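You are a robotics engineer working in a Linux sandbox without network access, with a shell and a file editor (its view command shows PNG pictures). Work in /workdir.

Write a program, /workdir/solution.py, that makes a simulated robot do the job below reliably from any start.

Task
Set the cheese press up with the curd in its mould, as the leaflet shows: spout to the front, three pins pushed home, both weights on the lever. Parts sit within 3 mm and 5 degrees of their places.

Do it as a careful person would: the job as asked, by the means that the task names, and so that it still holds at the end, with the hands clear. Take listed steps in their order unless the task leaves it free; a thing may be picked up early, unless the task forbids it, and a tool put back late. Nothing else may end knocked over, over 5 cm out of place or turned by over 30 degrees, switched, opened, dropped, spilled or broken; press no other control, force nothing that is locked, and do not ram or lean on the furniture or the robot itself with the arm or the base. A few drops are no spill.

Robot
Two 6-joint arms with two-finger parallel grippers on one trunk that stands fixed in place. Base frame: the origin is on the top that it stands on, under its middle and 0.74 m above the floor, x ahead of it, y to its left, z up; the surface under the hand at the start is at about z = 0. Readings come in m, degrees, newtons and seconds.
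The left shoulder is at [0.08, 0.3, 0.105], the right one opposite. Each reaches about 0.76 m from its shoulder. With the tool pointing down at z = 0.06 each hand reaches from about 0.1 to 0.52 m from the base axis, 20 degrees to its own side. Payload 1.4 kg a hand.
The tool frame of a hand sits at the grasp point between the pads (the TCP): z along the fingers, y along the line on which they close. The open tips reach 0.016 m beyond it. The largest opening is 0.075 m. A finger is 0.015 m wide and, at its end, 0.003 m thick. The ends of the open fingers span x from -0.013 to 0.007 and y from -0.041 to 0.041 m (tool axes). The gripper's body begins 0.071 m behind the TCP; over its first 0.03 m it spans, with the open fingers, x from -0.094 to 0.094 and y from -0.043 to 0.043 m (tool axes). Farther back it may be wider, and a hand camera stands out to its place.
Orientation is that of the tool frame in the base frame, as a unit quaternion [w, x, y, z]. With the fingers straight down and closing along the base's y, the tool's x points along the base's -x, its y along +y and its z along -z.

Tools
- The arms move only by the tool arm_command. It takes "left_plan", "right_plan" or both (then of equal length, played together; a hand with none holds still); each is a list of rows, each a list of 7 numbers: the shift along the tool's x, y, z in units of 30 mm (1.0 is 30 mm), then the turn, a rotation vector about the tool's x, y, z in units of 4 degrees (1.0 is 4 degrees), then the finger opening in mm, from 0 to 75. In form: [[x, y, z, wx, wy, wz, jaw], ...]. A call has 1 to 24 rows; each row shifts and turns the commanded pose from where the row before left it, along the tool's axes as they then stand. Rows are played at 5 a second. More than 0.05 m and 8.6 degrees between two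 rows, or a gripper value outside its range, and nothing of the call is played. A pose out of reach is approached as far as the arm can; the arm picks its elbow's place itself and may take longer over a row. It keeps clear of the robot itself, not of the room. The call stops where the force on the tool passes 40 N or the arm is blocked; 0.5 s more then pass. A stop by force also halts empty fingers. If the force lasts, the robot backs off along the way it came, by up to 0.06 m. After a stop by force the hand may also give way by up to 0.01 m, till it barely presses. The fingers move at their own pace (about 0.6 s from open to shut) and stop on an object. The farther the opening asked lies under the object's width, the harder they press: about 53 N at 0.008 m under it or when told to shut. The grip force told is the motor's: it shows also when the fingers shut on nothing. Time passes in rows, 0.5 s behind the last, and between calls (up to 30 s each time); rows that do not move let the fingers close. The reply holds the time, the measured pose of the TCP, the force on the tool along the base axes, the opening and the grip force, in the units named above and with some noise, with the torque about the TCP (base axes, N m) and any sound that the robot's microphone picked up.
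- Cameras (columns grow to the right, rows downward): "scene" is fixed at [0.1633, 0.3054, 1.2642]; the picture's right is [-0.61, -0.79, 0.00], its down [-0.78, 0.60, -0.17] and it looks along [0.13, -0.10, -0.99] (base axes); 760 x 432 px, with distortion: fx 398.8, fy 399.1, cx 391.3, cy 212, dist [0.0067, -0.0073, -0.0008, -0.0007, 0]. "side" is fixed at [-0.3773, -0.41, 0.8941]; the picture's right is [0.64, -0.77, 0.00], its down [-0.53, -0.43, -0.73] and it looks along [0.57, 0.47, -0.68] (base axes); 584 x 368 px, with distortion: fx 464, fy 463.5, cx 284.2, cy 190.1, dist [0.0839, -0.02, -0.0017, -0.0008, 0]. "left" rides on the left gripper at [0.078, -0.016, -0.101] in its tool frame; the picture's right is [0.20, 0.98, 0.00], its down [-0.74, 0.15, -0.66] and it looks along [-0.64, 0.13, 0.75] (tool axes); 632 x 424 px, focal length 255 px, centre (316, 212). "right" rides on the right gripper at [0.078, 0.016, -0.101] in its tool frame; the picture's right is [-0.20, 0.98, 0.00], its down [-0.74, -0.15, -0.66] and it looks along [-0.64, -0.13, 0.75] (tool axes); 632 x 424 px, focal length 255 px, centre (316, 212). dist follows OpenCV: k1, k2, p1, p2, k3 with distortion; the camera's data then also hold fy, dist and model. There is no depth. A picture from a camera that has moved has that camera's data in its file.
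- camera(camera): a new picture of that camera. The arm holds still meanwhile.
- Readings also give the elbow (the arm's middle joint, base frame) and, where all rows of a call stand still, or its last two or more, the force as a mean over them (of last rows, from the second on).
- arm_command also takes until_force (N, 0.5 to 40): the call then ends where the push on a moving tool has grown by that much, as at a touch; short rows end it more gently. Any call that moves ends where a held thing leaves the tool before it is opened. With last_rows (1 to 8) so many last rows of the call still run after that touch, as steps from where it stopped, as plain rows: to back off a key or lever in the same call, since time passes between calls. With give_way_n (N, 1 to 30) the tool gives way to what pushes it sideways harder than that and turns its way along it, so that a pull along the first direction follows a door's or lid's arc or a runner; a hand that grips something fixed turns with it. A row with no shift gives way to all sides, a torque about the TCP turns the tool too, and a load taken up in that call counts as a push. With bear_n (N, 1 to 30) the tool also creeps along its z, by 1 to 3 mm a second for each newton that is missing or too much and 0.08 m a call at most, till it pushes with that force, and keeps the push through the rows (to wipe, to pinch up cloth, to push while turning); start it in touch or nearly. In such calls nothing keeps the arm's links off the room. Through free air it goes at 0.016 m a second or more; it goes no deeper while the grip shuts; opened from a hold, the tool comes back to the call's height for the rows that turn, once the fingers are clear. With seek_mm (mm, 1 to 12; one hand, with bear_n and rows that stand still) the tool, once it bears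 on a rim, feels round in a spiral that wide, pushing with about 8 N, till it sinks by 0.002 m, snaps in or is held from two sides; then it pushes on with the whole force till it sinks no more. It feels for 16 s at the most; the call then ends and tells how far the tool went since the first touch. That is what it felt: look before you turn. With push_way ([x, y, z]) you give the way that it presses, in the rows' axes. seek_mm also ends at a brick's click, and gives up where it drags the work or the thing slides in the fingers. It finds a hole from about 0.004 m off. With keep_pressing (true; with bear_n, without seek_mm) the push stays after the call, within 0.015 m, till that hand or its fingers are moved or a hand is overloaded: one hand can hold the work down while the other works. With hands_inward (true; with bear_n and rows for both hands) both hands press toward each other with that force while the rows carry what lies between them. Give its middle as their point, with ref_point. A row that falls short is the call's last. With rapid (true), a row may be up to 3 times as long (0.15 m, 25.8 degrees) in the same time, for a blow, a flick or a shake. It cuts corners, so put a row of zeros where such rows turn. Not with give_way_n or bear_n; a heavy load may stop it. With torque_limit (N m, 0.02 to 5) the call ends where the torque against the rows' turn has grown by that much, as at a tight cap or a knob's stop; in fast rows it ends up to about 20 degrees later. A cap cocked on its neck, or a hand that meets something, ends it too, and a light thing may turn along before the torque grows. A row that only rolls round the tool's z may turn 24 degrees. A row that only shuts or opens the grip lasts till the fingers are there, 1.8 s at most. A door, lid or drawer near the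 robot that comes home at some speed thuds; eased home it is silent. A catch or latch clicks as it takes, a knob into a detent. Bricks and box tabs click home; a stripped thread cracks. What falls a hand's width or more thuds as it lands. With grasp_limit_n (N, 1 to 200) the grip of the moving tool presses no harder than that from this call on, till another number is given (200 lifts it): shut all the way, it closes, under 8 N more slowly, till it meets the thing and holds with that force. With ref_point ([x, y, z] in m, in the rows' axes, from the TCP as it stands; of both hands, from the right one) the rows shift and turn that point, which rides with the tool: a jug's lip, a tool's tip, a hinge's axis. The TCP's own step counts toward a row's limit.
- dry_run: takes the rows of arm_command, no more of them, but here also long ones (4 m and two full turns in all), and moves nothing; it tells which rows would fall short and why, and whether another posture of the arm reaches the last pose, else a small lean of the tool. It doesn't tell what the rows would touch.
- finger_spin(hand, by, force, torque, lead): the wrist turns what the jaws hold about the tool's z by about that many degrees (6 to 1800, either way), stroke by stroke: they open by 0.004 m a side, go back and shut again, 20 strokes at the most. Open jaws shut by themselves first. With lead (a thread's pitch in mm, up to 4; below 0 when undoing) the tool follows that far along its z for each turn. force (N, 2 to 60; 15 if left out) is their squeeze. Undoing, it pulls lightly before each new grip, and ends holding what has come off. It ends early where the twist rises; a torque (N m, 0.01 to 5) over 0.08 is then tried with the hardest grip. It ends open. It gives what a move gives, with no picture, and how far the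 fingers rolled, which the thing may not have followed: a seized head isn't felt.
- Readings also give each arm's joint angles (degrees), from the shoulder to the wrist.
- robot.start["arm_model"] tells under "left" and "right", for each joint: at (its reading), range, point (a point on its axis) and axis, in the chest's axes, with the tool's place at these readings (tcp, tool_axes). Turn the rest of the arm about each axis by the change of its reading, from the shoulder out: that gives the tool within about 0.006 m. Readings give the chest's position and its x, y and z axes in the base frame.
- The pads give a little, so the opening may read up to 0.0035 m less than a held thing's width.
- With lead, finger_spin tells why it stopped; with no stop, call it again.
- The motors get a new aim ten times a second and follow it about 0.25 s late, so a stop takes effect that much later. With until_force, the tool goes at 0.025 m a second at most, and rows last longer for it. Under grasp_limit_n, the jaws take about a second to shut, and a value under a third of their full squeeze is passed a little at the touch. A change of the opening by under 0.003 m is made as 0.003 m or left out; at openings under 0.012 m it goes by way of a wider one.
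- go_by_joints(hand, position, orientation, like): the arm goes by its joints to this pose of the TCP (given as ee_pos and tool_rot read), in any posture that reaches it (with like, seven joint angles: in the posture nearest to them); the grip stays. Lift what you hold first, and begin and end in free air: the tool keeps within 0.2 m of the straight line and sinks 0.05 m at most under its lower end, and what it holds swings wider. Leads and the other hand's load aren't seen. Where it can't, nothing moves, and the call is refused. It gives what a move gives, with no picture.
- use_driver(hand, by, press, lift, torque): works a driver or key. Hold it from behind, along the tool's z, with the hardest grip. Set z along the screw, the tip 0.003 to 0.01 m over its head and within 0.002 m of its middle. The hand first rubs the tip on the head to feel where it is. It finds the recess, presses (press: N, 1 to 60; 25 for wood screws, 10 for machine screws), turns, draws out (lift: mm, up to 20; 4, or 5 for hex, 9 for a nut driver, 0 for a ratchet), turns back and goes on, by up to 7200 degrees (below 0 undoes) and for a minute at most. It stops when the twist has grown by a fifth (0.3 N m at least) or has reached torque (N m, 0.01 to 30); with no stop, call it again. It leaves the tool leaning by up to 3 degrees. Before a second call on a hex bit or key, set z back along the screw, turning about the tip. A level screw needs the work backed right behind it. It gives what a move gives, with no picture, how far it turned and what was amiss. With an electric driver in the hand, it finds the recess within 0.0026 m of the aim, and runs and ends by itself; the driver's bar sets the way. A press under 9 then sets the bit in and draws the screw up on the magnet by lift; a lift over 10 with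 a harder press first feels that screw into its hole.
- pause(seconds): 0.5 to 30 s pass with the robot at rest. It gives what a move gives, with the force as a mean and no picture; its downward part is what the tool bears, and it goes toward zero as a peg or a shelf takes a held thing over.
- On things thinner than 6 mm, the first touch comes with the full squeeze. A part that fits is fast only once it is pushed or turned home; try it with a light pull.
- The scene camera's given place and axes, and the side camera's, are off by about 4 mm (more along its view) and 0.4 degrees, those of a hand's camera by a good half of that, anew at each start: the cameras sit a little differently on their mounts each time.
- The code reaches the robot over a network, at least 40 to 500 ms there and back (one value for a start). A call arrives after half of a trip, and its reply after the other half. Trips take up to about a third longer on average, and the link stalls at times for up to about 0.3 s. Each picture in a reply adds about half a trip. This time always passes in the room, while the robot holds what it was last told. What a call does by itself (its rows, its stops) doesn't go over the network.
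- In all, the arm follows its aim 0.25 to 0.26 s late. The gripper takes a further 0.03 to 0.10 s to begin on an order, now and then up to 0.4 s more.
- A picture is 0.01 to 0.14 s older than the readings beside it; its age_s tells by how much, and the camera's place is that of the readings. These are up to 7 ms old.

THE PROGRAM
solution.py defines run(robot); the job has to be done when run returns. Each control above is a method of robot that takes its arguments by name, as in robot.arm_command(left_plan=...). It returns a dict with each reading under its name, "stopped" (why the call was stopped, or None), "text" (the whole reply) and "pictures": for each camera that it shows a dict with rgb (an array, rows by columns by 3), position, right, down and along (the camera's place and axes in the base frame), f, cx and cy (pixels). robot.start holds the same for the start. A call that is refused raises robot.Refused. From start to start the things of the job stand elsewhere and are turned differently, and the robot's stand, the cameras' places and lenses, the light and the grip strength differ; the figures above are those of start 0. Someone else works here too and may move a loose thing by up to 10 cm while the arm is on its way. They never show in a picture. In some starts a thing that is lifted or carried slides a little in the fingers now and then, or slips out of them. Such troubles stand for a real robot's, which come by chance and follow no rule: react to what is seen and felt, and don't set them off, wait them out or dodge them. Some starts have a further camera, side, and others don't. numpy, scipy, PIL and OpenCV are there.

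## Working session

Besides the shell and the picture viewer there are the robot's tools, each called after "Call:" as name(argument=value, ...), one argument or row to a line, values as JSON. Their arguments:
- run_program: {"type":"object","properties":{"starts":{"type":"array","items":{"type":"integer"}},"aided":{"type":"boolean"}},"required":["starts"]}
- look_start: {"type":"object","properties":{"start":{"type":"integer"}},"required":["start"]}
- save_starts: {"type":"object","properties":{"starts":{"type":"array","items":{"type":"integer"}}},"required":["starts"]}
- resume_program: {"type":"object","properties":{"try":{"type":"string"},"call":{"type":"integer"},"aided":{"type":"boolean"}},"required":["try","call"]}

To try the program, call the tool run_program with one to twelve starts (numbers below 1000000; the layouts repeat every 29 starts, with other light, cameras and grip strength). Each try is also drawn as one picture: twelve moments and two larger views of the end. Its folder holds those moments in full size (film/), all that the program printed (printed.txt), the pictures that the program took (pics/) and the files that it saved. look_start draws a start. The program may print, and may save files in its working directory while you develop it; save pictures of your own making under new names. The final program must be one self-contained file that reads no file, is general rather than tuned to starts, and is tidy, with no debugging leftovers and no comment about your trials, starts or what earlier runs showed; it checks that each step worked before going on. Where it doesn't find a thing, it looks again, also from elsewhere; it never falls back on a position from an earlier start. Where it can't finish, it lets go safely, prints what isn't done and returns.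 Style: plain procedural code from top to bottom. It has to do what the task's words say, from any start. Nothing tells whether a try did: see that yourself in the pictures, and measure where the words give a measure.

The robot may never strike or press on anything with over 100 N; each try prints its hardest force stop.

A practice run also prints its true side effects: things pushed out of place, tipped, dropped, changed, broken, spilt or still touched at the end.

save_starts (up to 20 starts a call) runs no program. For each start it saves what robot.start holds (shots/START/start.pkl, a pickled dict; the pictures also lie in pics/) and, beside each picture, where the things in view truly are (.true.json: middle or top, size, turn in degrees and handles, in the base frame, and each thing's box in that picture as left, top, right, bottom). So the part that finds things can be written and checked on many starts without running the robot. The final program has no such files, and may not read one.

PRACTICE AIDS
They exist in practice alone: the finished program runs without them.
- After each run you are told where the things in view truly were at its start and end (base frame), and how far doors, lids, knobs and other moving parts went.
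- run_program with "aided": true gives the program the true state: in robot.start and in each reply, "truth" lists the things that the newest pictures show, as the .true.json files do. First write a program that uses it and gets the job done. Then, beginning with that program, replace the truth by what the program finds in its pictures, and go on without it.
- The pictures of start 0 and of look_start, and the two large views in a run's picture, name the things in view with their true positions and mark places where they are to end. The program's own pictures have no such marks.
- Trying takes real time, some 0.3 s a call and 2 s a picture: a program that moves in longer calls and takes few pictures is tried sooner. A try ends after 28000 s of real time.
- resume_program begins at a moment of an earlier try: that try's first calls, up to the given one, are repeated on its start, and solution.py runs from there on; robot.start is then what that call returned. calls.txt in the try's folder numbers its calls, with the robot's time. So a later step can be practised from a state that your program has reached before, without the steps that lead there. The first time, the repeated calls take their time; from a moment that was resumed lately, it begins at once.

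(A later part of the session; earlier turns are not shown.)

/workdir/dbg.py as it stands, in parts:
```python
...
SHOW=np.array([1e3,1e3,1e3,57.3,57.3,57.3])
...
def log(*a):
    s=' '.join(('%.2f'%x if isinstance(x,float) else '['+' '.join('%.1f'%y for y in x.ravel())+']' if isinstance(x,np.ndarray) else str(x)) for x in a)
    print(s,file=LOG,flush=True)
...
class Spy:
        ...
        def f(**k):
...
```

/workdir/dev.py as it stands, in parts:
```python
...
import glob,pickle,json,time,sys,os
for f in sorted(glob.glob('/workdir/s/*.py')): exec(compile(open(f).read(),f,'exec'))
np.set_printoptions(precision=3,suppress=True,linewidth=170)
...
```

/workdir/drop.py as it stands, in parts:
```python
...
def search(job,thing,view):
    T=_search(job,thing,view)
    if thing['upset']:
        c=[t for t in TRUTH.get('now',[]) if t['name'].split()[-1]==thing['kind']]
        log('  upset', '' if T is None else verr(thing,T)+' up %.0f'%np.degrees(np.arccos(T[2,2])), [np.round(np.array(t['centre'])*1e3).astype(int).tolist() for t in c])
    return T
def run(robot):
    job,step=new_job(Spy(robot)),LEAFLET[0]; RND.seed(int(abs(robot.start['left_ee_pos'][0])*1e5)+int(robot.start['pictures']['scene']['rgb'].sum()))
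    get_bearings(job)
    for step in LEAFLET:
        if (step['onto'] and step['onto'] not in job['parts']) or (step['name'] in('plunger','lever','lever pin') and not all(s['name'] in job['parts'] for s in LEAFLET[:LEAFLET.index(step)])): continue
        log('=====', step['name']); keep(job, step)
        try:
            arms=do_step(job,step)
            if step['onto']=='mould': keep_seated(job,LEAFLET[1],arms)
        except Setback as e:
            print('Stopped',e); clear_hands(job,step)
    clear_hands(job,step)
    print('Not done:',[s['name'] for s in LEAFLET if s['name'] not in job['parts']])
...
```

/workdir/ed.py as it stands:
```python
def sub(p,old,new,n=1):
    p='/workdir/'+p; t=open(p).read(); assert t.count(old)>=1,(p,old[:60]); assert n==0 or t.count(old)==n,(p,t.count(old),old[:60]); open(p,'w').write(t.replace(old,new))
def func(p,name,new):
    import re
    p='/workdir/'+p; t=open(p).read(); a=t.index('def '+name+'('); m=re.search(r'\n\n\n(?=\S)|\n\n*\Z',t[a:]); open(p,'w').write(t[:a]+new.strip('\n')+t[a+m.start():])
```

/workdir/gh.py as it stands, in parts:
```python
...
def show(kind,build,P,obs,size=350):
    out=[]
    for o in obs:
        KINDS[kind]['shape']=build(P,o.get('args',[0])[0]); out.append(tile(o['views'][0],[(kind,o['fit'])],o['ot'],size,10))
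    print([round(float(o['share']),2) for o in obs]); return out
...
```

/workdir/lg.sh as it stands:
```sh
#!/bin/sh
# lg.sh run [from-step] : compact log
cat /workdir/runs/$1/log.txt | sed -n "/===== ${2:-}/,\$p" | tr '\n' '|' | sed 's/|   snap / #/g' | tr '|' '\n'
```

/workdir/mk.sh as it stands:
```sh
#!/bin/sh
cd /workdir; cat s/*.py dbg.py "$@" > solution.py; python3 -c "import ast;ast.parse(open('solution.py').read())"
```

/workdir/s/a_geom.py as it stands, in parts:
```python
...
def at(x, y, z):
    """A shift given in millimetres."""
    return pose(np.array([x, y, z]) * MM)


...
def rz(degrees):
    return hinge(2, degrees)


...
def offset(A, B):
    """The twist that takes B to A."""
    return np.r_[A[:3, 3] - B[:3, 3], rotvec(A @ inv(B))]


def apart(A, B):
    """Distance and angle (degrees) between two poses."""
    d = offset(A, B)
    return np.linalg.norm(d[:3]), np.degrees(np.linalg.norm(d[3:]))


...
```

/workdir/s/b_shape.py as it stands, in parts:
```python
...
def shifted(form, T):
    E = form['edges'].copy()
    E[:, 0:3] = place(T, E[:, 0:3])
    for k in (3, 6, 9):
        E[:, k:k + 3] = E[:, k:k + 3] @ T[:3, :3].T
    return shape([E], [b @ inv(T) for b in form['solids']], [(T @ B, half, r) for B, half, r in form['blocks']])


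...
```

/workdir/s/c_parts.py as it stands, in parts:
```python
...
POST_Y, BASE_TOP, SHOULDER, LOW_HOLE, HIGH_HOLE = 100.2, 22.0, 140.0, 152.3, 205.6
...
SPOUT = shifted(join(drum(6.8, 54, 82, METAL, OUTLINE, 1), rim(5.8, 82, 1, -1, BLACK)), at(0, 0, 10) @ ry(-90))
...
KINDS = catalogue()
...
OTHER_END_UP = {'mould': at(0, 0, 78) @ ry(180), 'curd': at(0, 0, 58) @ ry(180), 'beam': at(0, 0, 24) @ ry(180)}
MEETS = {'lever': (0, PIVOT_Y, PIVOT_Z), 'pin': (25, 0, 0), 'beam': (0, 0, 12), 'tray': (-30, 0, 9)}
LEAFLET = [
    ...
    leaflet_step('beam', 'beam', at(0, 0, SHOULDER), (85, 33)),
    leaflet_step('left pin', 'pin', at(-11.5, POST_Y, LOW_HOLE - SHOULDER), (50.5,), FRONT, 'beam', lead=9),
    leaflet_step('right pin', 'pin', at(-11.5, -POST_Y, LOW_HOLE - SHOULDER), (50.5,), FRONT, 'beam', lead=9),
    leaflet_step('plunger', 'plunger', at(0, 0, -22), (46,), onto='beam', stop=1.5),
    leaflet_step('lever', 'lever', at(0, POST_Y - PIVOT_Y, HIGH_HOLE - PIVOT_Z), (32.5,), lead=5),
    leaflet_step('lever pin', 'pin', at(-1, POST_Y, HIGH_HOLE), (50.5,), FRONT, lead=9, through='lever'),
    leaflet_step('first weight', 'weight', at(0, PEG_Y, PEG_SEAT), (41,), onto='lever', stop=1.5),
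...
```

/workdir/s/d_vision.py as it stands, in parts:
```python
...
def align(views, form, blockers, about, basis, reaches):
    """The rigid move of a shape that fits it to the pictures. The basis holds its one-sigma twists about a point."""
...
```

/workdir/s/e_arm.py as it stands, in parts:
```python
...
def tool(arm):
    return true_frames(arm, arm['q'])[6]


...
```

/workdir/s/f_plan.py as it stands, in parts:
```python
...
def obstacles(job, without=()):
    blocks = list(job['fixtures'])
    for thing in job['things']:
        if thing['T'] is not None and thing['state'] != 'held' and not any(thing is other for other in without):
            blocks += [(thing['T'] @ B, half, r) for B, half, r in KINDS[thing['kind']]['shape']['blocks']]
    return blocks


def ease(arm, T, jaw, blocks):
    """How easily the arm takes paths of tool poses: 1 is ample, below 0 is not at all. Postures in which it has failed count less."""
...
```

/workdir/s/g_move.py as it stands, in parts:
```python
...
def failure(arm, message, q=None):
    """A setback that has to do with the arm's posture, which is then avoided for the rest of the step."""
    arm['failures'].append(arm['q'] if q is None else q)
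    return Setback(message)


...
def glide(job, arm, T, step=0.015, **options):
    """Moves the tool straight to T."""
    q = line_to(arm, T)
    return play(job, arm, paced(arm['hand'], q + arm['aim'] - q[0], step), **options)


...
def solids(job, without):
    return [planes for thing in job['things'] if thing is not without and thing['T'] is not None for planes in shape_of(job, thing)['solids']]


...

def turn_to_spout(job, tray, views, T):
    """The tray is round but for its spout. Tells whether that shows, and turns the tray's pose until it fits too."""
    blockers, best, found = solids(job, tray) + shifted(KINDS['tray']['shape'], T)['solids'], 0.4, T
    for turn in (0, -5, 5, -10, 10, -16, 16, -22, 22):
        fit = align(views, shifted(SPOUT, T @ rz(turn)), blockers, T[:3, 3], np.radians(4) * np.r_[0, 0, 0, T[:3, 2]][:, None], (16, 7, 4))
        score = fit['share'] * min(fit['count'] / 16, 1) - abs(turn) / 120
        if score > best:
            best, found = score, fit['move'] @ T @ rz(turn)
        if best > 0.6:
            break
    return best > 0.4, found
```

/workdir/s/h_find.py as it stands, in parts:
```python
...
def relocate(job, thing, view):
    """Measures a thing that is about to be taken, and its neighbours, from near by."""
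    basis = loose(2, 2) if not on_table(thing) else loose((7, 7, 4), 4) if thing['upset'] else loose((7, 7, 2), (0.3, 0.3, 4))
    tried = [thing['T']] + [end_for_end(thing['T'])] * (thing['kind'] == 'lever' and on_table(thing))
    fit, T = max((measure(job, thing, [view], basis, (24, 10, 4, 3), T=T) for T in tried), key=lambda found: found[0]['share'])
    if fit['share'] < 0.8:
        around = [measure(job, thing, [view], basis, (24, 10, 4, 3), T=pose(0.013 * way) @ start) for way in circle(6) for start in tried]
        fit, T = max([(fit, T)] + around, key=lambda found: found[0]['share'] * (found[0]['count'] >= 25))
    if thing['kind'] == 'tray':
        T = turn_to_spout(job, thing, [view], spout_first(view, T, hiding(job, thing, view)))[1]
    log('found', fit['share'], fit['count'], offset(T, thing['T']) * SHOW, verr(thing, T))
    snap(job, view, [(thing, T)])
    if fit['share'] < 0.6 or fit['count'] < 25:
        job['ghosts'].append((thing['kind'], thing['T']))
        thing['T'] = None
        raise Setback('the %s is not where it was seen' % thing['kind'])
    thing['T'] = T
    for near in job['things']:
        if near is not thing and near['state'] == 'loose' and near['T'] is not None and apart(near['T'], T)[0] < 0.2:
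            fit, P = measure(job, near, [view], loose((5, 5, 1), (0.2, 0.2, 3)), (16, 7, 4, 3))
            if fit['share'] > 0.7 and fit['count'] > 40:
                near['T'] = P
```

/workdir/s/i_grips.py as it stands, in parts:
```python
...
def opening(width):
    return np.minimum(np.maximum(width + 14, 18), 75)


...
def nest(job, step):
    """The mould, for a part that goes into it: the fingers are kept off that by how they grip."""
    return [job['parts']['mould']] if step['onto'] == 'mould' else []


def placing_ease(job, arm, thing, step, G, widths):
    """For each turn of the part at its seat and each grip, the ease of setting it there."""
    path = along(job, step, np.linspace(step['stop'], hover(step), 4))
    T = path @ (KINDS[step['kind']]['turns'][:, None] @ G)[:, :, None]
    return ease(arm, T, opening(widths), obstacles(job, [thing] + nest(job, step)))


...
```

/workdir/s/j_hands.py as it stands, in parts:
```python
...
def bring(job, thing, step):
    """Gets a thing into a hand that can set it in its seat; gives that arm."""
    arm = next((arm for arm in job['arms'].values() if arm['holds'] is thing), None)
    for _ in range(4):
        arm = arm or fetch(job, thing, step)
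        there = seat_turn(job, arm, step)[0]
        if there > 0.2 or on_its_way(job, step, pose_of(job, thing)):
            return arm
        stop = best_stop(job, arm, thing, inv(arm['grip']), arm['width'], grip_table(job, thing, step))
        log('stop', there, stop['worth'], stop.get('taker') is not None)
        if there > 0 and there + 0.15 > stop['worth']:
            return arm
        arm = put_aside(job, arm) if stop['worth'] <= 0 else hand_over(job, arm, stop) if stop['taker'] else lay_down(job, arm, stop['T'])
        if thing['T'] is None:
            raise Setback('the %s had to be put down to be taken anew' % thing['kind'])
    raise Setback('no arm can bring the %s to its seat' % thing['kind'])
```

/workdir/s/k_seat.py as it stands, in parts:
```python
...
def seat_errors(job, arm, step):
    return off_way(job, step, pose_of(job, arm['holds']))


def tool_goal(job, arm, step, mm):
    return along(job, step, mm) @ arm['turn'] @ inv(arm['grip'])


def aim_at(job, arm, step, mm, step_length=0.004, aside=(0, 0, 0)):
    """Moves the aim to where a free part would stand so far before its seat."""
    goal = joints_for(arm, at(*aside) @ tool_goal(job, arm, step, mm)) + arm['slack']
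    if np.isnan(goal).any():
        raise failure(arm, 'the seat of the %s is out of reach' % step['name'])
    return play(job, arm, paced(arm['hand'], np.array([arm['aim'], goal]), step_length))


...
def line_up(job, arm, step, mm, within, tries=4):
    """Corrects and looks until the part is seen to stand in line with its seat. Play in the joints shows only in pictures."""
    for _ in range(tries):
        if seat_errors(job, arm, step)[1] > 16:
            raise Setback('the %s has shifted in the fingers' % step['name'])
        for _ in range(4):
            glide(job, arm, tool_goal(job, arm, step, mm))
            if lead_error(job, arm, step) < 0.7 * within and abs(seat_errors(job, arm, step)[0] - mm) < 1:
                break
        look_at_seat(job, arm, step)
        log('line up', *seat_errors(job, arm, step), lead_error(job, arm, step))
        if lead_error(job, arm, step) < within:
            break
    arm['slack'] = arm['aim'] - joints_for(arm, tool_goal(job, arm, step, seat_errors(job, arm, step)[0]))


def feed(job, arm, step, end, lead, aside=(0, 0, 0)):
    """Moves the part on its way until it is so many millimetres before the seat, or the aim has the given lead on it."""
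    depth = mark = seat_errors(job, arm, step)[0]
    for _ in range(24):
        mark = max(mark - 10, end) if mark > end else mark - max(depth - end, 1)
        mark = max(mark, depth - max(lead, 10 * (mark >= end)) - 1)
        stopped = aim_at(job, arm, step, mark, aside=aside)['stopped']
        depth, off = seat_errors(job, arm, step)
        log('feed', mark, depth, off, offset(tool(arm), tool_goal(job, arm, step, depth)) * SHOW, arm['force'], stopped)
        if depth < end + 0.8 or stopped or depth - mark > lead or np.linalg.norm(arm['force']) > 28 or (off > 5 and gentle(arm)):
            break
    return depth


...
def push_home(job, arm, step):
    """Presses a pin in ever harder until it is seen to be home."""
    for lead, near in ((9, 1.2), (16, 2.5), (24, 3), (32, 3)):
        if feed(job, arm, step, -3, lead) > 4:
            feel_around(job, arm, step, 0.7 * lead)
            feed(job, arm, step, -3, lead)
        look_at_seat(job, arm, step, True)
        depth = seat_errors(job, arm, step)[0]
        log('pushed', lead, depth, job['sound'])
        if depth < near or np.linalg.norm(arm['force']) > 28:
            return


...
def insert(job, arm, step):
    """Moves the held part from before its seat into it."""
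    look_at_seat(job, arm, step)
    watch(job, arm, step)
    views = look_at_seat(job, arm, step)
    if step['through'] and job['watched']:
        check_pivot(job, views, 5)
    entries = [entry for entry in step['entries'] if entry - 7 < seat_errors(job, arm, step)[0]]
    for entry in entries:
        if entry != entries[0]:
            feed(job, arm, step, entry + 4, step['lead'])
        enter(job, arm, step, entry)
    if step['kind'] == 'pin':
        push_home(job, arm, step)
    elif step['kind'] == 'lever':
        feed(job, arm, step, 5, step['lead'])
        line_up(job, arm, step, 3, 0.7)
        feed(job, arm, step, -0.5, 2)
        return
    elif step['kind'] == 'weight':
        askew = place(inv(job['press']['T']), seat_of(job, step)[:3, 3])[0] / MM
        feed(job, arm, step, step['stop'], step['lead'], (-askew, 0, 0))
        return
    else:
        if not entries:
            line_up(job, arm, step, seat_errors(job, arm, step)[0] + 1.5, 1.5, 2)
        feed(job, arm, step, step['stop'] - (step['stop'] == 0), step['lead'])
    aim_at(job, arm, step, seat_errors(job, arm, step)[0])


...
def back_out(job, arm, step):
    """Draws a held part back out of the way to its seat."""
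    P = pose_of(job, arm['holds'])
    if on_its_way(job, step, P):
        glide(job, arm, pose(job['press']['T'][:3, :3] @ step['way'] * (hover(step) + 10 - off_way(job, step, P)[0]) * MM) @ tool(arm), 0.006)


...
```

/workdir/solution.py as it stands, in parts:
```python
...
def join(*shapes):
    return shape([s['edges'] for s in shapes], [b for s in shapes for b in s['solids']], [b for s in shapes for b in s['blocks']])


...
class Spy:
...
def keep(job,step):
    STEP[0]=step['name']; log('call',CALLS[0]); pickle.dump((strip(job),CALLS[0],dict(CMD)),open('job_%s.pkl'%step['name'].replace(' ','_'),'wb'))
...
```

```bash
cd /workdir && cat > /tmp/e.py <<'E'
from ed import *
func('s/g_move.py','turn_to_spout','''
def turn_to_spout(job, tray, views, T):
    """The tray is round but for its spout. Tells whether that shows, and turns the tray's pose until it fits too.
    The farther it would have to turn, the more clearly the spout must show."""
    blockers, found = solids(job, tray) + shifted(KINDS['tray']['shape'], T)['solids'], []
    for turn in (0, -5, 5, -10, 10, -16, 16, -22, 22):
        fit = align(views, shifted(SPOUT, T @ rz(turn)), blockers, T[:3, 3], np.radians(4) * np.r_[0, 0, 0, T[:3, 2]][:, None], (16, 7, 4))
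        found.append((fit['share'] * min(fit['count'] / 16, 1) - abs(turn) / 400, fit['move'] @ T @ rz(turn)))
        if found[-1][0] > 0.68:
            break
    score, turned = max(found, key=lambda f: f[0])
    seen = score > (0.4 if apart(turned, T)[1] < 2.5 else 0.56)
    return seen, turned if seen else T
''')
sub('s/c_parts.py',"'tray': (-30, 0, 9)","'tray': (-45, 0, 9)")
sub('s/c_parts.py',"at(-11.5, POST_Y, LOW_HOLE","at(-11.8, POST_Y, LOW_HOLE")
sub('s/c_parts.py',"at(-11.5, -POST_Y, LOW_HOLE","at(-11.8, -POST_Y, LOW_HOLE")
sub('s/c_parts.py',"at(-1, POST_Y, HIGH_HOLE), (50.5,)","at(-1.6, POST_Y, HIGH_HOLE), (50,)")
sub('s/k_seat.py',"((9, 1.2), (16, 2.5), (24, 3), (32, 3))","((9, 0.8), (16, 2), (24, 2.5), (32, 2.5))")
sub('s/k_seat.py',"    aim_at(job, arm, step, seat_errors(job, arm, step)[0])\n","    aim_at(job, arm, step, seat_errors(job, arm, step)[0] - 3 * (step['kind'] == 'pin'))\n")
sub('s/i_grips.py',"""    return ease(arm, T, opening(widths), obstacles(job, [thing] + nest(job, step)))""",
"""    blocks = obstacles(job, [thing] + nest(job, step))
    return np.minimum(ease(arm, T, opening(widths), blocks), ease(arm, T[:, :, :2], widths, blocks))""")
sub('s/k_seat.py',"""def aim_at(""",'''def check_strain(job, arm, step, reply):
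    """Only a pin needs a firm push. Any other part that takes one has met something."""
    if step['kind'] != 'pin' and (np.linalg.norm(arm['force']) > 22 or 'limit' in (reply['stopped'] or '')):
        setback = failure(arm, 'the %s has met something on its way' % step['name'])
        back_out(job, arm, step)
        raise setback


def aim_at(''')
sub('s/k_seat.py',"""            glide(job, arm, tool_goal(job, arm, step, mm))
""","""            check_strain(job, arm, step, glide(job, arm, tool_goal(job, arm, step, mm)))
""")
sub('s/k_seat.py',"""        stopped = aim_at(job, arm, step, mark, aside=aside)['stopped']
        depth, off = seat_errors(job, arm, step)
        log('feed', mark, depth, off, offset(tool(arm), tool_goal(job, arm, step, depth)) * SHOW, arm['force'], stopped)
        if depth < end + 0.8 or stopped or""","""        reply = aim_at(job, arm, step, mark, aside=aside)
        depth, off = seat_errors(job, arm, step)
        log('feed', mark, depth, off, offset(tool(arm), tool_goal(job, arm, step, depth)) * SHOW, arm['force'], reply['stopped'])
        check_strain(job, arm, step, reply)
        if depth < end + 0.8 or reply['stopped'] or""")
sub('s/j_hands.py',"""    arm = next((arm for arm in job['arms'].values() if arm['holds'] is thing), None)
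    for _ in range(4):""","""    arm = next((arm for arm in job['arms'].values() if arm['holds'] is thing), None)
    if arm and arm['failures']:
        back_out(job, arm, step)
    for _ in range(4):""")
sub('s/j_hands.py',"if there > 0.2 or on_its_way","if there > 0.26 or on_its_way")
E
PYTHONPATH=. python3 /tmp/e.py && ./mk.sh && cat runs/03[46]*/log.txt | awk '/^=====/{s=$2$3} /^feed/ && s!~/pin/{n=split($0,a,"["); split(a[3],f,/[] ]/); m=sqrt(f[1]^2+f[2]^2+f[3]^2); if(m>13) print s,int(m)}' | sort | uniq -c | head -20; cat s/h_find.py | sed -n '57,168p;192,246p'
```

```text
      1 tray 13
      3 tray 14
      1 tray 15
      1 tray 26
      1 tray 31
      1 tray 38
def overlap(sort, T, rival):
    blocks = [(rival['T'] @ B, half, corner) for B, half, corner in KINDS[rival['kind']]['shape']['blocks']]
    return np.mean(distances(place(T, KINDS[sort]['balls'][:, :3]), 0.0, blocks) < -1 * MM) > 0.15


def hiding(job, thing, view):
    """What may hide a thing on the table: the arms and the other things, those on the press with some margin."""
    high = [planes - (0, 0, 0, 12 * MM) for part in job['parts'].values() if part is not thing for planes in shape_of(job, part)['solids']]
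    return view['arms'] + solids(job, thing) + high


def lying(job, thing, view, T):
    """Fits a thing that lies on the table near T to the picture; gives its score and pose."""
    form, blockers = KINDS[thing['kind']]['shape'], solids(job, thing)
    fit = align([view], shifted(form, T), blockers, T[:3, 3], loose((6, 6, 0.5), (0.05, 0.05, 4)), (7, 4, 3))
    T = fit['move'] @ T
    if any(rival is not thing and rival['T'] is not None and rival['state'] != 'held' and overlap(thing['kind'], T, rival) for rival in job['things']):
        return 0.0, T
    if any(sort == thing['kind'] and apart(T, ghost)[0] < 0.02 and T[2, :3] @ ghost[2, :3] > 0.9 for sort, ghost in job['ghosts']):
        return 0.0, T
    score = max(outline_score(view, form, T, hiding(job, thing, view), depth)[0] for depth in (1.4, 0.99)[:1 + thing['upset']])
    return score * (0.4 + 0.6 * fit['share']), T


def ground_map(job, thing):
    """The height of what a thing that has fallen may lie on, in cells of 3 mm."""
    cells = np.moveaxis(np.mgrid[-100:300, -300:300, 0:1], 0, -1)[:, :, 0] * 3 * MM
    heights = np.zeros(cells.shape[:2])
    for B, half, corner in obstacles(job, [thing]) * thing['upset']:
        top = B[2, 3] + np.abs(B[2, :3]) @ half
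        if top < 0.065:
            heights = np.maximum(heights, top * (distances(cells + B[2, 3] * UP, 0.0, [(B, half, corner)]) < 0))
    return heights


def ground_at(heights, X):
    i, j = np.moveaxis(np.clip(np.rint(X[..., :2] / (3 * MM)).astype(int) + (100, 300), 0, (399, 599)), -1, 0)
    return heights[i, j]


def let_down(sort, T, heights):
    """The poses T, raised or lowered until the things touch the ground."""
    E = KINDS[sort]['shape']['edges']
    E = E[::len(E) // 120 + 1]
    X, under = place(T, E[:, :3]), E[:, 12] * np.sqrt(np.maximum(1 - (T[:, 2, :3] @ E[:, 3:6].T) ** 2, 0))
    return pose(np.outer((ground_at(heights, X) + under - X[..., 2]).max(1), UP)) @ T


def settled(sort, T, heights):
    """How things at the poses T come to lie where the ground is uneven: on top of it, and tipped as far as that lowers their middle."""
    if not heights.any():
        return T
    balls, lowered, T = KINDS[sort]['balls'], let_down(sort, T, heights), T.copy()
    middle, propped = np.average(balls[:, :3], 0, balls[:, 3] ** 3), lowered[:, 2, 3] > T[:, 2, 3] + 2 * MM
    P = lowered[propped]
    for tilt in (rz(bearing) @ rx(step) @ rz(-bearing) for step in (16, 12, 6, 3, 1.5) for bearing in range(0, 360, 45)):
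        centre = pose(place(P, middle))
        tried = let_down(sort, centre @ tilt @ inv(centre) @ P, heights)
        lower = place(tried, middle)[:, 2] < centre[:, 2, 3] - 0.2 * MM
        P[lower] = tried[lower]
    T[propped] = P
    return T


def drawn_poses(job, thing, rest, view, heights, rng):
    """Random poses of a thing on the table that put some part of it on a pixel of its colour."""
    K, eye, fixed = KINDS[thing['kind']], view['T'][:3, 3], thing['state'] == 'fixed'
    inner = rng.choice(place(rest, K['balls'][:, :3]), 400000)
    ground = np.c_[rng.uniform((-0.05, -0.85), (0.78, 0.85), (len(inner), 2)), np.zeros(len(inner))]
    X = ground + np.outer(inner[:, 2] + ground_at(heights, ground), UP)
    like = colour_at(view, np.bincount(K['shape']['edges'][:, 14].astype(int)).argmax(), X)
    keep = np.flatnonzero(like > 0.4)[:30000]
    keep = keep[~hidden(eye, X[keep], hiding(job, thing, view))]
    chance = like[keep] ** 2 * (0.1 + np.mean([colour_at(view, TABLE, X[keep] + 0.035 * way) for way in circle(8)], 0))
    keep = rng.choice(keep, 5000 if thing['upset'] else 14000, p=chance / chance.sum()) if len(keep) else keep
    return pose(ground[keep]) @ rz(rng.uniform(-1, 1, len(keep)) * (25 if fixed else 180)) @ pose(-inner[keep] * (1, 1, 0)) @ rest


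def best_pose(job, thing, rest, view):
    """The score and pose with which a picture best shows a thing lying this way. The best of many drawn poses are bred for some rounds."""
    form, heights, rng = KINDS[thing['kind']]['shape'], ground_map(job, thing), np.random.default_rng(0)
    T = drawn_poses(job, thing, rest, view, heights, rng)
    if not len(T):
        return 0.0, None
    often = sum(outline_score(view, form, drawn, [])[1] * 1.0 for drawn in T[:12]) ** 2
    if thing['kind'] == 'plunger' and rest[2, 2] == 1 and view['T'][2, 2] < -0.9:
        often *= form['edges'][:, 2] > 0.058
    E = rng.choice(form['edges'], 80, p=often / often.sum())
    for blur in (3, 2.2, 1.6, 1.2, 0.9, 0.7):
        rated = [outline_merits(view, E, settled(thing['kind'], T[i:i + 2000], heights), blur) for i in range(0, len(T), 2000)]
        T = T[np.argsort(np.concatenate([-np.sum(outline * merit, 1) / (outline.sum(1) + 3) for outline, merit, _ in rated]))]
        best = T[np.sort(np.unique(T[:, :2, 3] // 0.03 @ (1, 100), return_index=True)[1])[:24]]
        T = np.repeat(best, 50, 0)
        centre, n = pose(T[:, :3, 3]), len(T)
        turn = rng.normal(size=n) * blur * rng.choice((0.7, 2, 8), n)
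        T = np.vstack([best, pose(rng.normal(size=(n, 3)) * (3, 3, 0) * blur * MM * rng.choice((0.5, 1, 3), (n, 1))) @ centre @ rz(turn) @ inv(centre) @ T])
    score, T = max((lying(job, thing, view, T) for T in settled(thing['kind'], best[:7], heights)), key=lambda found: found[0])
    return best_turn(job, thing, view, score, T)


def search(job, thing, view):
    """Where the picture shows a thing, or None. One that may have been upset is also sought tipped over."""
    found = []
    for rest in KINDS[thing['kind']]['rests']:
        if rest[2, 2] == 1 or thing['upset']:
            score, T = best_pose(job, thing, rest, view)
            found.append((score - 0.05 * (rest[2, 2] < 1), T))
    score, T = max(found, key=lambda f: f[0])
    log('search', thing['kind'], np.array([f[0] for f in found]) * 100, T[:3, 3] * 1e3 if score > 0 else '')
    return T if score > {'press': 0.3, 'leaflet': 0.2, 'weight': 0.62, 'plunger': 0.69 - 0.12 * thing['upset']}.get(thing['kind'], 0.5) else None



def fixed_view(job, picture):
    """A fixed camera's view, with its place corrected so that it agrees with the others on where the press is."""
    view, press = dict(make_view(picture), arms=[planes for arm in job['arms'].values() for planes in arm_solids(arm)]), job['press']
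    if press['T'] is not None:
        fit = align([view], shape_of(job, press), solids(job, press), press['T'][:3, 3], loose((10, 10, 1), (0.05, 0.05, 0.2)), (10, 5, 3))
        if fit['share'] > 0.6 and fit['count'] > 40:
            view['T'] = inv(fit['move']) @ view['T']
    return view


def on_table(thing):
    """Whether a thing lies on the table or, after a fall, on something low."""
    balls = KINDS[thing['kind']]['balls']
    return bool((place(thing['T'], balls[:, :3])[:, 2] - balls[:, 3]).min() < (0.05 if thing['upset'] else 0.012))


def missing(job):
    return [thing for thing in job['things'] if thing['T'] is None and thing['state'] != 'held']


def survey(job):
    """Checks with the fixed cameras that the loose things are where they were, and looks for those that are not."""
    for name in job['cameras']:
        view = fixed_view(job, job['robot'].camera(camera=name)['pictures'][name])
        for thing in job['things'] * (name == 'scene'):
            if thing['T'] is not None and thing['state'] == 'loose' and on_table(thing):
                balls = place(thing['T'], KINDS[thing['kind']]['balls'][:, :3])
                if not hidden(view['T'][:3, 3], balls, view['arms'] + solids(job, thing)).any() and lying(job, thing, view, thing['T'])[0] < 0.3:
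                    log('gone', thing['kind'])
                    thing['T'] = None
        first = job['first pictures'].setdefault(name, view['lab'])
        for thing in missing(job):
            if thing['upset']:
                thing['T'] = search(job, thing, only_news(view, first))
            if thing['T'] is None and (name == 'scene' or not thing['upset']):
                thing['T'] = search(job, thing, view)
        if all(thing['kind'].endswith('stand') for thing in missing(job)):
            break


def look_around(job, things):
    """Looks for things with the hands' cameras, over one stretch of the table after another, until all are found."""
    for x, y in ((0.15, 0), (0.45, 0), (0.2, 0.25), (0.2, -0.25), (0.5, 0.3), (0.5, -0.3), (0.25, 0.5), (0.25, -0.5)):
        spot, sought = np.array([x, y + job['press']['T'][1, 3], 0]), [thing for thing in things if thing['T'] is None]
        arm = job['arms']['left' if spot[1] > 0 else 'right']
        q = viewpoints(job, arm, spot[None], 0.3, 0.42) if sought and not arm['holds'] else []
        if len(q):
            travel(job, arm, q[np.argmin((true_frames(arm, q)[6] @ mount(arm))[:, 2, 2])])
            view = hand_view(job, arm)
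            for thing in sought:
                thing['T'] = search(job, thing, view)
            park(job, arm)
```

```bash
cd /workdir && sed -i "s/np.linalg.norm(arm\['force'\]) > 22 or/np.linalg.norm(arm['force']) > 25 or/" s/k_seat.py && cat > fin.py <<'E'
import glob,re,ast
t=''.join(open(f).read() for f in sorted(glob.glob('/workdir/s/*.py')))
out=[]
for l in t.split('\n'):
    if re.match(r"\s*(log\(|snap\(|for view in views: snap|job\['sound'\] =|if 'click' in reply)",l): continue
    out.append(l.replace('Spy(robot)','robot'))
t=re.sub(r'\n{4,}','\n\n\n','\n'.join(out)).rstrip()+'\n'
ast.parse(t)
for w in ('log(','snap','SHOW','verr','keep(','Spy','truth','open('): assert not re.search(r'(?<![\w.])'+re.escape(w),t),w
open('/workdir/solution.py','w').write(t); print(t.count('\n'),'lines')
E
python3 fin.py; python3 -m pyflakes --version; ./mk.sh drop.py
```

```text
2198 lines
python3.13: No module named pyflakes
```

Call:
run_program(
  starts=[26,27,28,1],
  aided=true,
)

```text
start 26: the program ran to its end; ended at 1229 s after 743 calls; force stops 0; side effects: none; picture: runs/037_start26/film.png
truly, at the start (base frame, m): steel whey tray middle [0.267, 0.497, 0.009], turned 95.0 degrees; white cheese mould middle [0.3, 0.322, 0.039], turned -86.0 degrees; fresh curd middle [0.446, 0.344, 0.035], turned -88.0 degrees; green follower middle [0.224, 0.218, 0.017], turned 165.0 degrees; oak cross beam middle [0.15, -0.149, 0.012], turned -16.0 degrees; red press pin middle [0.264, -0.025, 0.008], turned -126.0 degrees; red press pin middle [0.364, -0.086, 0.008], turned -119.0 degrees; red press pin middle [0.416, -0.171, 0.008], turned -86.0 degrees; beech plunger middle [0.486, 0.143, 0.037], turned 45.0 degrees; ash lever middle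 [0.518, -0.199, 0.028], turned -81.0 degrees; iron press weight middle [0.212, -0.262, 0.009], turned -64.0 degrees; iron press weight middle [0.385, -0.238, 0.009], turned -83.0 degrees; curd stand middle [0.446, 0.344, 0.003], turned -88.0 degrees; cheese press leaflet middle [0.627, 0.426, 0.133], turned -98.0 degrees; plunger stand middle [0.233, 0.135, 0.013], turned -90.0 degrees
truly, at the end (base frame, m): steel whey tray middle [0.344, 0.12, 0.031], turned -90.0 degrees; white cheese mould middle [0.357, 0.119, 0.065], turned -26.0 degrees; fresh curd middle [0.356, 0.118, 0.055], turned -116.0 degrees; green follower middle [0.358, 0.119, 0.101], turned -39.0 degrees; oak cross beam middle [0.359, 0.12, 0.152], turned 90.0 degrees; red press pin middle [0.346, 0.22, 0.152], turned -89.0 degrees; red press pin middle [0.364, -0.086, 0.008], turned -119.0 degrees; red press pin middle [0.346, 0.02, 0.152], turned -91.0 degrees; beech plunger middle [0.515, 0.156, 0.015], turned 82.0 degrees; ash lever middle [0.518, -0.199, 0.028], turned -81.0 degrees; iron press weight middle [0.212, -0.262, 0.009], turned -64.0 degrees; iron press weight middle [0.385, -0.238, 0.009], turned -83.0 degrees; separator disc middle [0.163, -0.876, 0.013], turned -90.0 degrees
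mould, try 1: the arm was stopped: test drop
follower, try 1: the arm was stopped: test drop
follower, try 2: the follower is not where it was seen
beam, try 1: the arm was stopped: test drop
right pin, try 1: the arm was stopped: test drop
plunger, try 1: the left arm was stopped: stopped in row 5 (left hand): the held thing left the tool; the commanded pose is now the measured one
plunger, try 2: no grip on the plunger
plunger, try 3: no grip on the plunger
plunger, try 4: no grip on the plunger
plunger, try 5: no grip on the plunger
plunger, try 6: no grip on the plunger
plunger, try 7: no grip on the plunger
plunger, try 8: no grip on the plunger
plunger, try 9: no grip on the plunger
Stopped the plunger could not be set
Not done: ['plunger', 'lever', 'lever pin', 'first weight', 'second weight']

start 27: the program ran to its end; ended at 1979 s after 1022 calls; force stops 0; side effects: none; picture: runs/037_start27/film.png
truly, at the start (base frame, m): steel whey tray middle [0.333, 0.568, 0.009], turned -73.0 degrees; white cheese mould middle [0.249, 0.412, 0.039], turned -95.0 degrees; fresh curd middle [0.429, 0.425, 0.035], turned -87.0 degrees; green follower middle [0.221, 0.31, 0.017], turned 18.0 degrees; oak cross beam middle [0.167, -0.001, 0.012], turned 127.0 degrees; red press pin middle [0.439, -0.058, 0.008], turned -42.0 degrees; red press pin middle [0.337, -0.089, 0.008], turned -104.0 degrees; red press pin middle [0.266, -0.15, 0.008], turned -92.0 degrees; beech plunger middle [0.162, 0.476, 0.037], turned 142.0 degrees; ash lever middle [0.575, -0.079, 0.028], turned -107.0 degrees; iron press weight middle [0.193, -0.238, 0.009], turned -75.0 degrees; iron press weight middle [0.29, -0.214, 0.009], turned -108.0 degrees; curd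 stand middle [0.429, 0.425, 0.003], turned -87.0 degrees; plunger stand middle [0.233, 0.185, 0.013], turned -90.0 degrees; cheese press leaflet middle [0.664, 0.446, 0.133], turned -87.0 degrees
truly, at the end (base frame, m): steel whey tray middle [0.344, 0.17, 0.031], turned -90.0 degrees; white cheese mould middle [0.357, 0.169, 0.065], turned 56.0 degrees; fresh curd middle [0.357, 0.168, 0.055], turned 75.0 degrees; green follower middle [0.358, 0.17, 0.101], turned -72.0 degrees; oak cross beam middle [0.358, 0.169, 0.152], turned 90.0 degrees; red press pin middle [0.355, 0.27, 0.206], turned 90.0 degrees; red press pin middle [0.346, 0.27, 0.152], turned -90.0 degrees; red press pin middle [0.346, 0.07, 0.152], turned -82.0 degrees; beech plunger middle [0.358, 0.17, 0.154], turned 46.0 degrees; ash lever middle [0.358, 0.156, 0.218], turned -90.0 degrees; iron press weight middle [0.357, 0.035, 0.212], turned -44.0 degrees; iron press weight middle [0.357, 0.035, 0.229], turned -85.0 degrees; separator disc middle [0.163, -0.826, 0.013], turned -90.0 degrees; separator disc middle [0.255, -0.826, 0.013], turned -90.0 degrees; separator disc middle [0.163, -0.919, 0.013], turned -90.0 degrees
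tray, try 1: the arm was stopped: test drop
tray, try 2: the tray is not in its seat
mould, try 1: the arm was stopped: test drop
curd, try 1: the arm was stopped: test drop
curd, try 2: the curd is no longer where it was seen
curd, try 3: the fingers did not close on the curd as meant
curd, try 4: the curd is not where it was seen
curd, try 5: the curd is not in the fingers as it was taken
right pin, try 1: the arm was stopped: test drop
lever pin, try 1: the arm was stopped: test drop
lever pin, try 2: the lever pin is not in its seat
Not done: []

start 28: the program ran to its end; ended at 994 s after 523 calls; force stops 0; side effects: none; picture: runs/037_start28/film.png
truly, at the start (base frame, m): steel whey tray middle [0.256, 0.314, 0.009], turned -39.0 degrees; white cheese mould middle [0.165, 0.036, 0.039], turned -98.0 degrees; fresh curd middle [0.426, 0.16, 0.035], turned -79.0 degrees; green follower middle [0.524, -0.104, 0.017], turned -157.0 degrees; oak cross beam middle [0.216, -0.308, 0.012], turned -92.0 degrees; red press pin middle [0.369, -0.281, 0.008], turned -91.0 degrees; red press pin middle [0.312, -0.339, 0.008], turned -89.0 degrees; red press pin middle [0.311, -0.391, 0.008], turned -73.0 degrees; beech plunger middle [0.151, -0.083, 0.037], turned -50.0 degrees; ash lever middle [0.51, -0.388, 0.028], turned -63.0 degrees; iron press weight middle [0.137, -0.425, 0.009], turned -59.0 degrees; iron press weight middle [0.367, -0.498, 0.009], turned -56.0 degrees; curd stand middle [0.426, 0.16, 0.003], turned -79.0 degrees; cheese press leaflet middle [0.624, 0.32, 0.133], turned -90.0 degrees; plunger stand middle [0.233, -0.065, 0.013], turned -90.0 degrees
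truly, at the end (base frame, m): steel whey tray middle [0.345, -0.08, 0.031], turned -90.0 degrees; white cheese mould middle [0.247, 0.241, 0.032], turned -107.0 degrees; fresh curd middle [0.426, 0.16, 0.035], turned -79.0 degrees; green follower middle [0.524, -0.104, 0.017], turned -157.0 degrees; oak cross beam middle [0.359, -0.08, 0.152], turned -90.0 degrees; red press pin middle [0.346, 0.02, 0.152], turned 84.0 degrees; red press pin middle [0.346, -0.18, 0.152], turned -90.0 degrees; red press pin middle [0.228, -0.348, 0.008], turned 10.0 degrees; beech plunger middle [0.151, -0.083, 0.037], turned -50.0 degrees; ash lever middle [0.51, -0.388, 0.028], turned -63.0 degrees; iron press weight middle [0.137, -0.425, 0.009], turned -59.0 degrees; iron press weight middle [0.367, -0.498, 0.009], turned -56.0 degrees
mould, try 1: the arm was stopped: test drop
mould, try 2: the mould is no longer where it was seen
mould, try 3: the mould is no longer where it was seen
mould, try 4: no grip on the mould
mould, try 5: no grip on the mould
mould, try 6: no grip on the mould
mould, try 7: no grip on the mould
mould, try 8: no grip on the mould
mould, try 9: no grip on the mould
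Stopped the mould could not be set
left pin, try 1: the arm was stopped: test drop
left pin, try 2: the left pin is not in its seat
right pin, try 1: the arm was stopped: test drop
right pin, try 2: the right pin is not in its seat
Not done: ['mould', 'curd', 'follower', 'plunger', 'lever', 'lever pin', 'first weight', 'second weight']

start 1: the program ran to its end; ended at 1124 s after 479 calls; force stops 0; side effects: none; picture: runs/037_start1/film.png
truly, at the start (base frame, m): steel whey tray middle [0.434, 0.236, 0.009], turned 60.0 degrees; white cheese mould middle [0.291, 0.057, 0.039], turned -179.0 degrees; fresh curd middle [0.394, 0.018, 0.035], turned 99.0 degrees; green follower middle [0.129, 0.084, 0.017], turned 2.0 degrees; oak cross beam middle [0.219, -0.392, 0.012], turned -112.0 degrees; red press pin middle [0.45, -0.337, 0.008], turned -65.0 degrees; red press pin middle [0.376, -0.418, 0.008], turned -91.0 degrees; red press pin middle [0.362, -0.471, 0.008], turned -112.0 degrees; beech plunger middle [0.13, -0.181, 0.037], turned -64.0 degrees; ash lever middle [0.552, -0.372, 0.028], turned -76.0 degrees; iron press weight middle [0.376, -0.629, 0.009], turned -91.0 degrees; iron press weight middle [0.355, -0.551, 0.009], turned 87.0 degrees; curd stand middle [0.412, 0.044, 0.003], turned -93.0 degrees; cheese press leaflet middle [0.642, 0.106, 0.133], turned -91.0 degrees; plunger stand middle [0.233, -0.165, 0.013], turned -90.0 degrees
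truly, at the end (base frame, m): steel whey tray middle [0.346, -0.175, 0.031], turned -105.0 degrees; white cheese mould middle [0.158, -0.213, 0.033], turned -35.0 degrees; fresh curd middle [0.394, 0.018, 0.035], turned 99.0 degrees; green follower middle [0.129, 0.084, 0.017], turned 2.0 degrees; oak cross beam middle [0.359, -0.18, 0.152], turned 90.0 degrees; red press pin middle [0.346, -0.28, 0.152], turned 127.0 degrees; red press pin middle [0.346, -0.08, 0.152], turned -90.0 degrees; red press pin middle [0.321, -0.341, 0.008], turned 174.0 degrees; beech plunger middle [0.13, -0.181, 0.037], turned -64.0 degrees; ash lever middle [0.552, -0.372, 0.028], turned -76.0 degrees; iron press weight middle [0.376, -0.629, 0.009], turned -91.0 degrees; iron press weight middle [0.355, -0.551, 0.009], turned 87.0 degrees
tray, try 1: the arm was stopped: test drop
mould, try 1: the arm was stopped: test drop
mould, try 2: no grip on the mould
mould, try 3: no grip on the mould
mould, try 4: no grip on the mould
mould, try 5: no grip on the mould
mould, try 6: no grip on the mould
mould, try 7: no grip on the mould
mould, try 8: no grip on the mould
mould, try 9: no grip on the mould
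Stopped the mould could not be set
beam, try 1: the arm was stopped: test drop
left pin, try 1: the arm was stopped: test drop
right pin, try 1: the arm was stopped: test drop
Not done: ['mould', 'curd', 'follower', 'plunger', 'lever', 'lever pin', 'first weight', 'second weight']
```

```bash
cd /workdir && ./lg.sh 037_start26 plunger | cut -c1-170 | grep -v "^sight" | head -16; echo; ./lg.sh 037_start28 mould | cut -c1-170 | grep -v "^sight\|^travel" | head -36; echo;  ./lg.sh 037_start1 mould | cut -c1-170 | grep -v "^sight\|^travel" | head -14; ./lg.sh 037_start1 tray | grep -E "^(seated|release|DROP|  upset|found)" | head -6
```

```text
===== plunger
call 703
grip plunger left 0.99 False 30.00 [2.8 4.8 73.4]
travel right 28.00 2 82 0
travel left 28.00 13 49 0
found 0.98 118 [-0.5 0.6 -2.4 0.2 0.2 -0.0] E[1.4 1.4 -2.4] #306
near 0.95 238 [0.3 0.2 -0.1 0.2 -0.0 -0.0] E[1.7 1.4 -2.5]
shut 38.70 54.90 [-0.5 0.1 -0.2 -0.1 0.1 0.0]
in hand 0.92 118 38.70 [-1.8 0.6 0.8 0.3 0.4 -0.3] E[2.4 0.5 -2.6] #307
travel left 28.00 9 23 7
ODD call 718 left 71.61 16.31 [13.0 25.9 56.7 76.5 66.7 -41.4] left joints allow a turn about the tool's z of: [70.0, -160.0] stopped in row 5 (left hand): the held thing
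SETBACK the left arm was stopped: stopped in row 5 (left hand): the held thing left the tool; the commanded pose is now the measured one
withdraw 1 [29.0 34.7 40.0 40.0]
view from left 120 2.89
travel left 28.00 2 20 0
onto 0.92 162 [-0.1 -0.4 -0.3 0.1 -0.0 0.1] E[0.6 0.4 0.1 y0.0] #308

===== mould
call 97
grip mould left 1.00 False 25.00 [-2.3 -4.0 62.0]
found 0.99 204 [1.0 2.6 1.6 -0.0 -0.1 -0.0] E[-8.3 5.9 1.6] #18
near 0.93 394 [-0.0 -0.1 -0.6 0.0 0.1 0.0] E[-8.3 5.8 0.9]
shut 65.40 19.20 [0.6 -0.4 -0.9 0.1 0.0 0.1]
in hand 0.92 187 65.40 [1.8 -0.7 -0.7 0.0 -0.0 0.1] E[-7.6 6.8 0.6] #19
DROP mould [280.8 -49.0 117.1]
SETBACK the arm was stopped: test drop
withdraw 0 [27.2 27.2 27.2 27.2]
view from right 120 2.49
onto 0.82 154 [0.4 -0.2 0.1 0.0 -0.0 0.1] E[-6.3 5.3 0.0 y0.3] #20
seated mould [30.0 31.2 29.0] 1.24 2.03 E[110.8 -295.4 31.8] #21
search mould [31.2 87.4] [193.9 230.3 33.0]
  upset E[-8.2 5.8 0.0] up 90 [[241, 222, 33]]
grip mould right 0.19 False 60.00 [6.7 -6.7 57.5]
found 0.80 162 [-0.4 -3.3 -0.9 0.0 0.1 -2.8] E[-8.4 4.4 0.2] #22
near 0.49 191 [0.0 0.0 -0.0 0.0 0.0 0.0] E[-10.4 -5.6 0.2]
SETBACK the mould is no longer where it was seen
grip mould right 0.14 False 60.00 [6.7 -6.7 57.5]
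found 0.82 169 [4.0 6.2 0.3 -0.0 -0.1 -4.7] E[-5.9 3.8 0.5] #23
near 0.49 192 [-0.0 -0.0 -0.0 -0.0 -0.0 -0.0] E[-9.9 -5.2 0.5]
SETBACK the mould is no longer where it was seen
SETBACK no grip on the mould
SETBACK no grip on the mould
SETBACK no grip on the mould
SETBACK no grip on the mould
SETBACK no grip on the mould
SETBACK no grip on the mould
===== beam
call 162
grip beam right 0.49 False 40.00 [-0.0 -82.9 20.8]
found 0.96 107 [1.9 -0.0 0.3 -0.1 -0.1 -0.1] E[-5.9 5.4 0.3 y-0.1] #24
near 0.96 237 [-0.4 -1.3 0.2 0.3 0.1 -0.0] E[-6.2 4.0 0.5 y-0.1]
shut 46.00 52.10 [-0.1 -0.0 0.3 -0.2 0.2 -0.2]
in hand 0.92 109 46.00 [0.6 0.5 -0.3 0.1 -0.3 -0.4] E[-5.7 4.1 0.3 y0.1] #25

===== mould
call 131
search curd stand [25.4] [10.7 10.9 0.0]
grip mould right 1.00 False 20.00 [-3.6 1.0 62.3]
found 0.99 210 [0.5 -0.4 -0.5 0.2 0.0 -0.0] E[5.6 -2.8 -0.2] #22
near 0.94 405 [-0.3 0.2 -0.3 0.1 0.2 0.0] E[5.4 -2.6 -0.6]
shut 65.00 18.60 [-0.1 -1.3 0.3 0.2 0.1 -0.1]
in hand 0.93 202 65.00 [-0.1 0.2 -0.5 0.3 -0.2 -0.1] E[6.3 -2.6 -0.4] #23
DROP mould [280.0 -175.4 144.7]
SETBACK the arm was stopped: test drop
withdraw 0 [35.0 35.4 37.9 40.0]
view from right 120 2.30
onto 0.92 223 [-0.2 0.4 0.0 -0.0 0.0 -0.4] E[6.1 -2.9 -0.1 y0.6] #24
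seated mould [40.1 38.4 38.5] 0.90 0.35 E[206.7 30.7 32.5] #25
found 0.92 314 [-0.6 -2.1 -0.1 0.2 -0.2 1.9] E[5.1 -3.1 -0.1 y0.9] #1
found 0.80 241 [-2.0 -1.0 -0.4 -0.1 0.1 2.6] E[5.9 -2.0 -0.4 y-0.1] #4
DROP tray [279.2 -137.6 186.1]
seated tray [0.0 0.0 0.0] 0.69 0.50 E[131.2 -105.6 21.2 y-47.6] #6
  upset E[6.0 -1.5 0.0 y-1.9] up 0 [[220, -77, 9]]
found 0.89 312 [-0.8 -0.1 -0.3 -0.4 0.2 1.4] E[5.5 -1.7 -0.2 y-0.5] #7
```

```bash
cd /workdir && grep -n camera runs/037_start28/calls.txt | awk -F'[: ]' '$1>108 && $1<140' | cut -c1-80; ls runs/037_start28/pics | grep png | sed -n 38,56p | tr '\n' ' '
```

```text
111:111 285.9 s camera
118:118 299.1 s camera
125:125 325.9 s camera
128:128 334.0 s camera
133:133 354.1 s camera
136:136 358.3 s camera
139:139 362.4 s camera
115_left.png 116_right.png 120_left.png 121_right.png 122_scene.png 127_left.png 130_left.png 136_left.png 144_left.png 153_right.png 156_scene.png 162_right.png 165_right.png 168_scene.png 170_right.png 173_right.png 176_scene.png 178_scene.png 180_scene.png 
```

```bash
cd /workdir && python3 -c "
import cv2,numpy as np
ims=[cv2.imread('runs/037_start28/pics/%s_right.png'%n)[::-1,::-1] for n in (162,165,170,173)]
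cv2.imwrite('v/a.png',np.vstack([np.hstack(ims[:2]),np.hstack(ims[2:])]))"; sed -n '158,175p' runs/037_start28/calls.txt | cut -c1-150 | tr '\n' ';'
```

```text
158 395.4 s pause;159 398.2 s arm_command;160 403.6 s arm_command;161 409.0 s arm_command;162 410.2 s arm_command;163 410.2 s camera;164 416.8 s arm_command;165 419.9 s arm_command;166 420.0 s camera;167 421.4 s arm_command;168 424.1 s arm_command;169 424.1 s camera;170 425.5 s arm_command;171 426.6 s arm_command;172 428.4 s arm_command;173 428.5 s camera;174 433.5 s arm_command;175 435.3 s arm_command;
```

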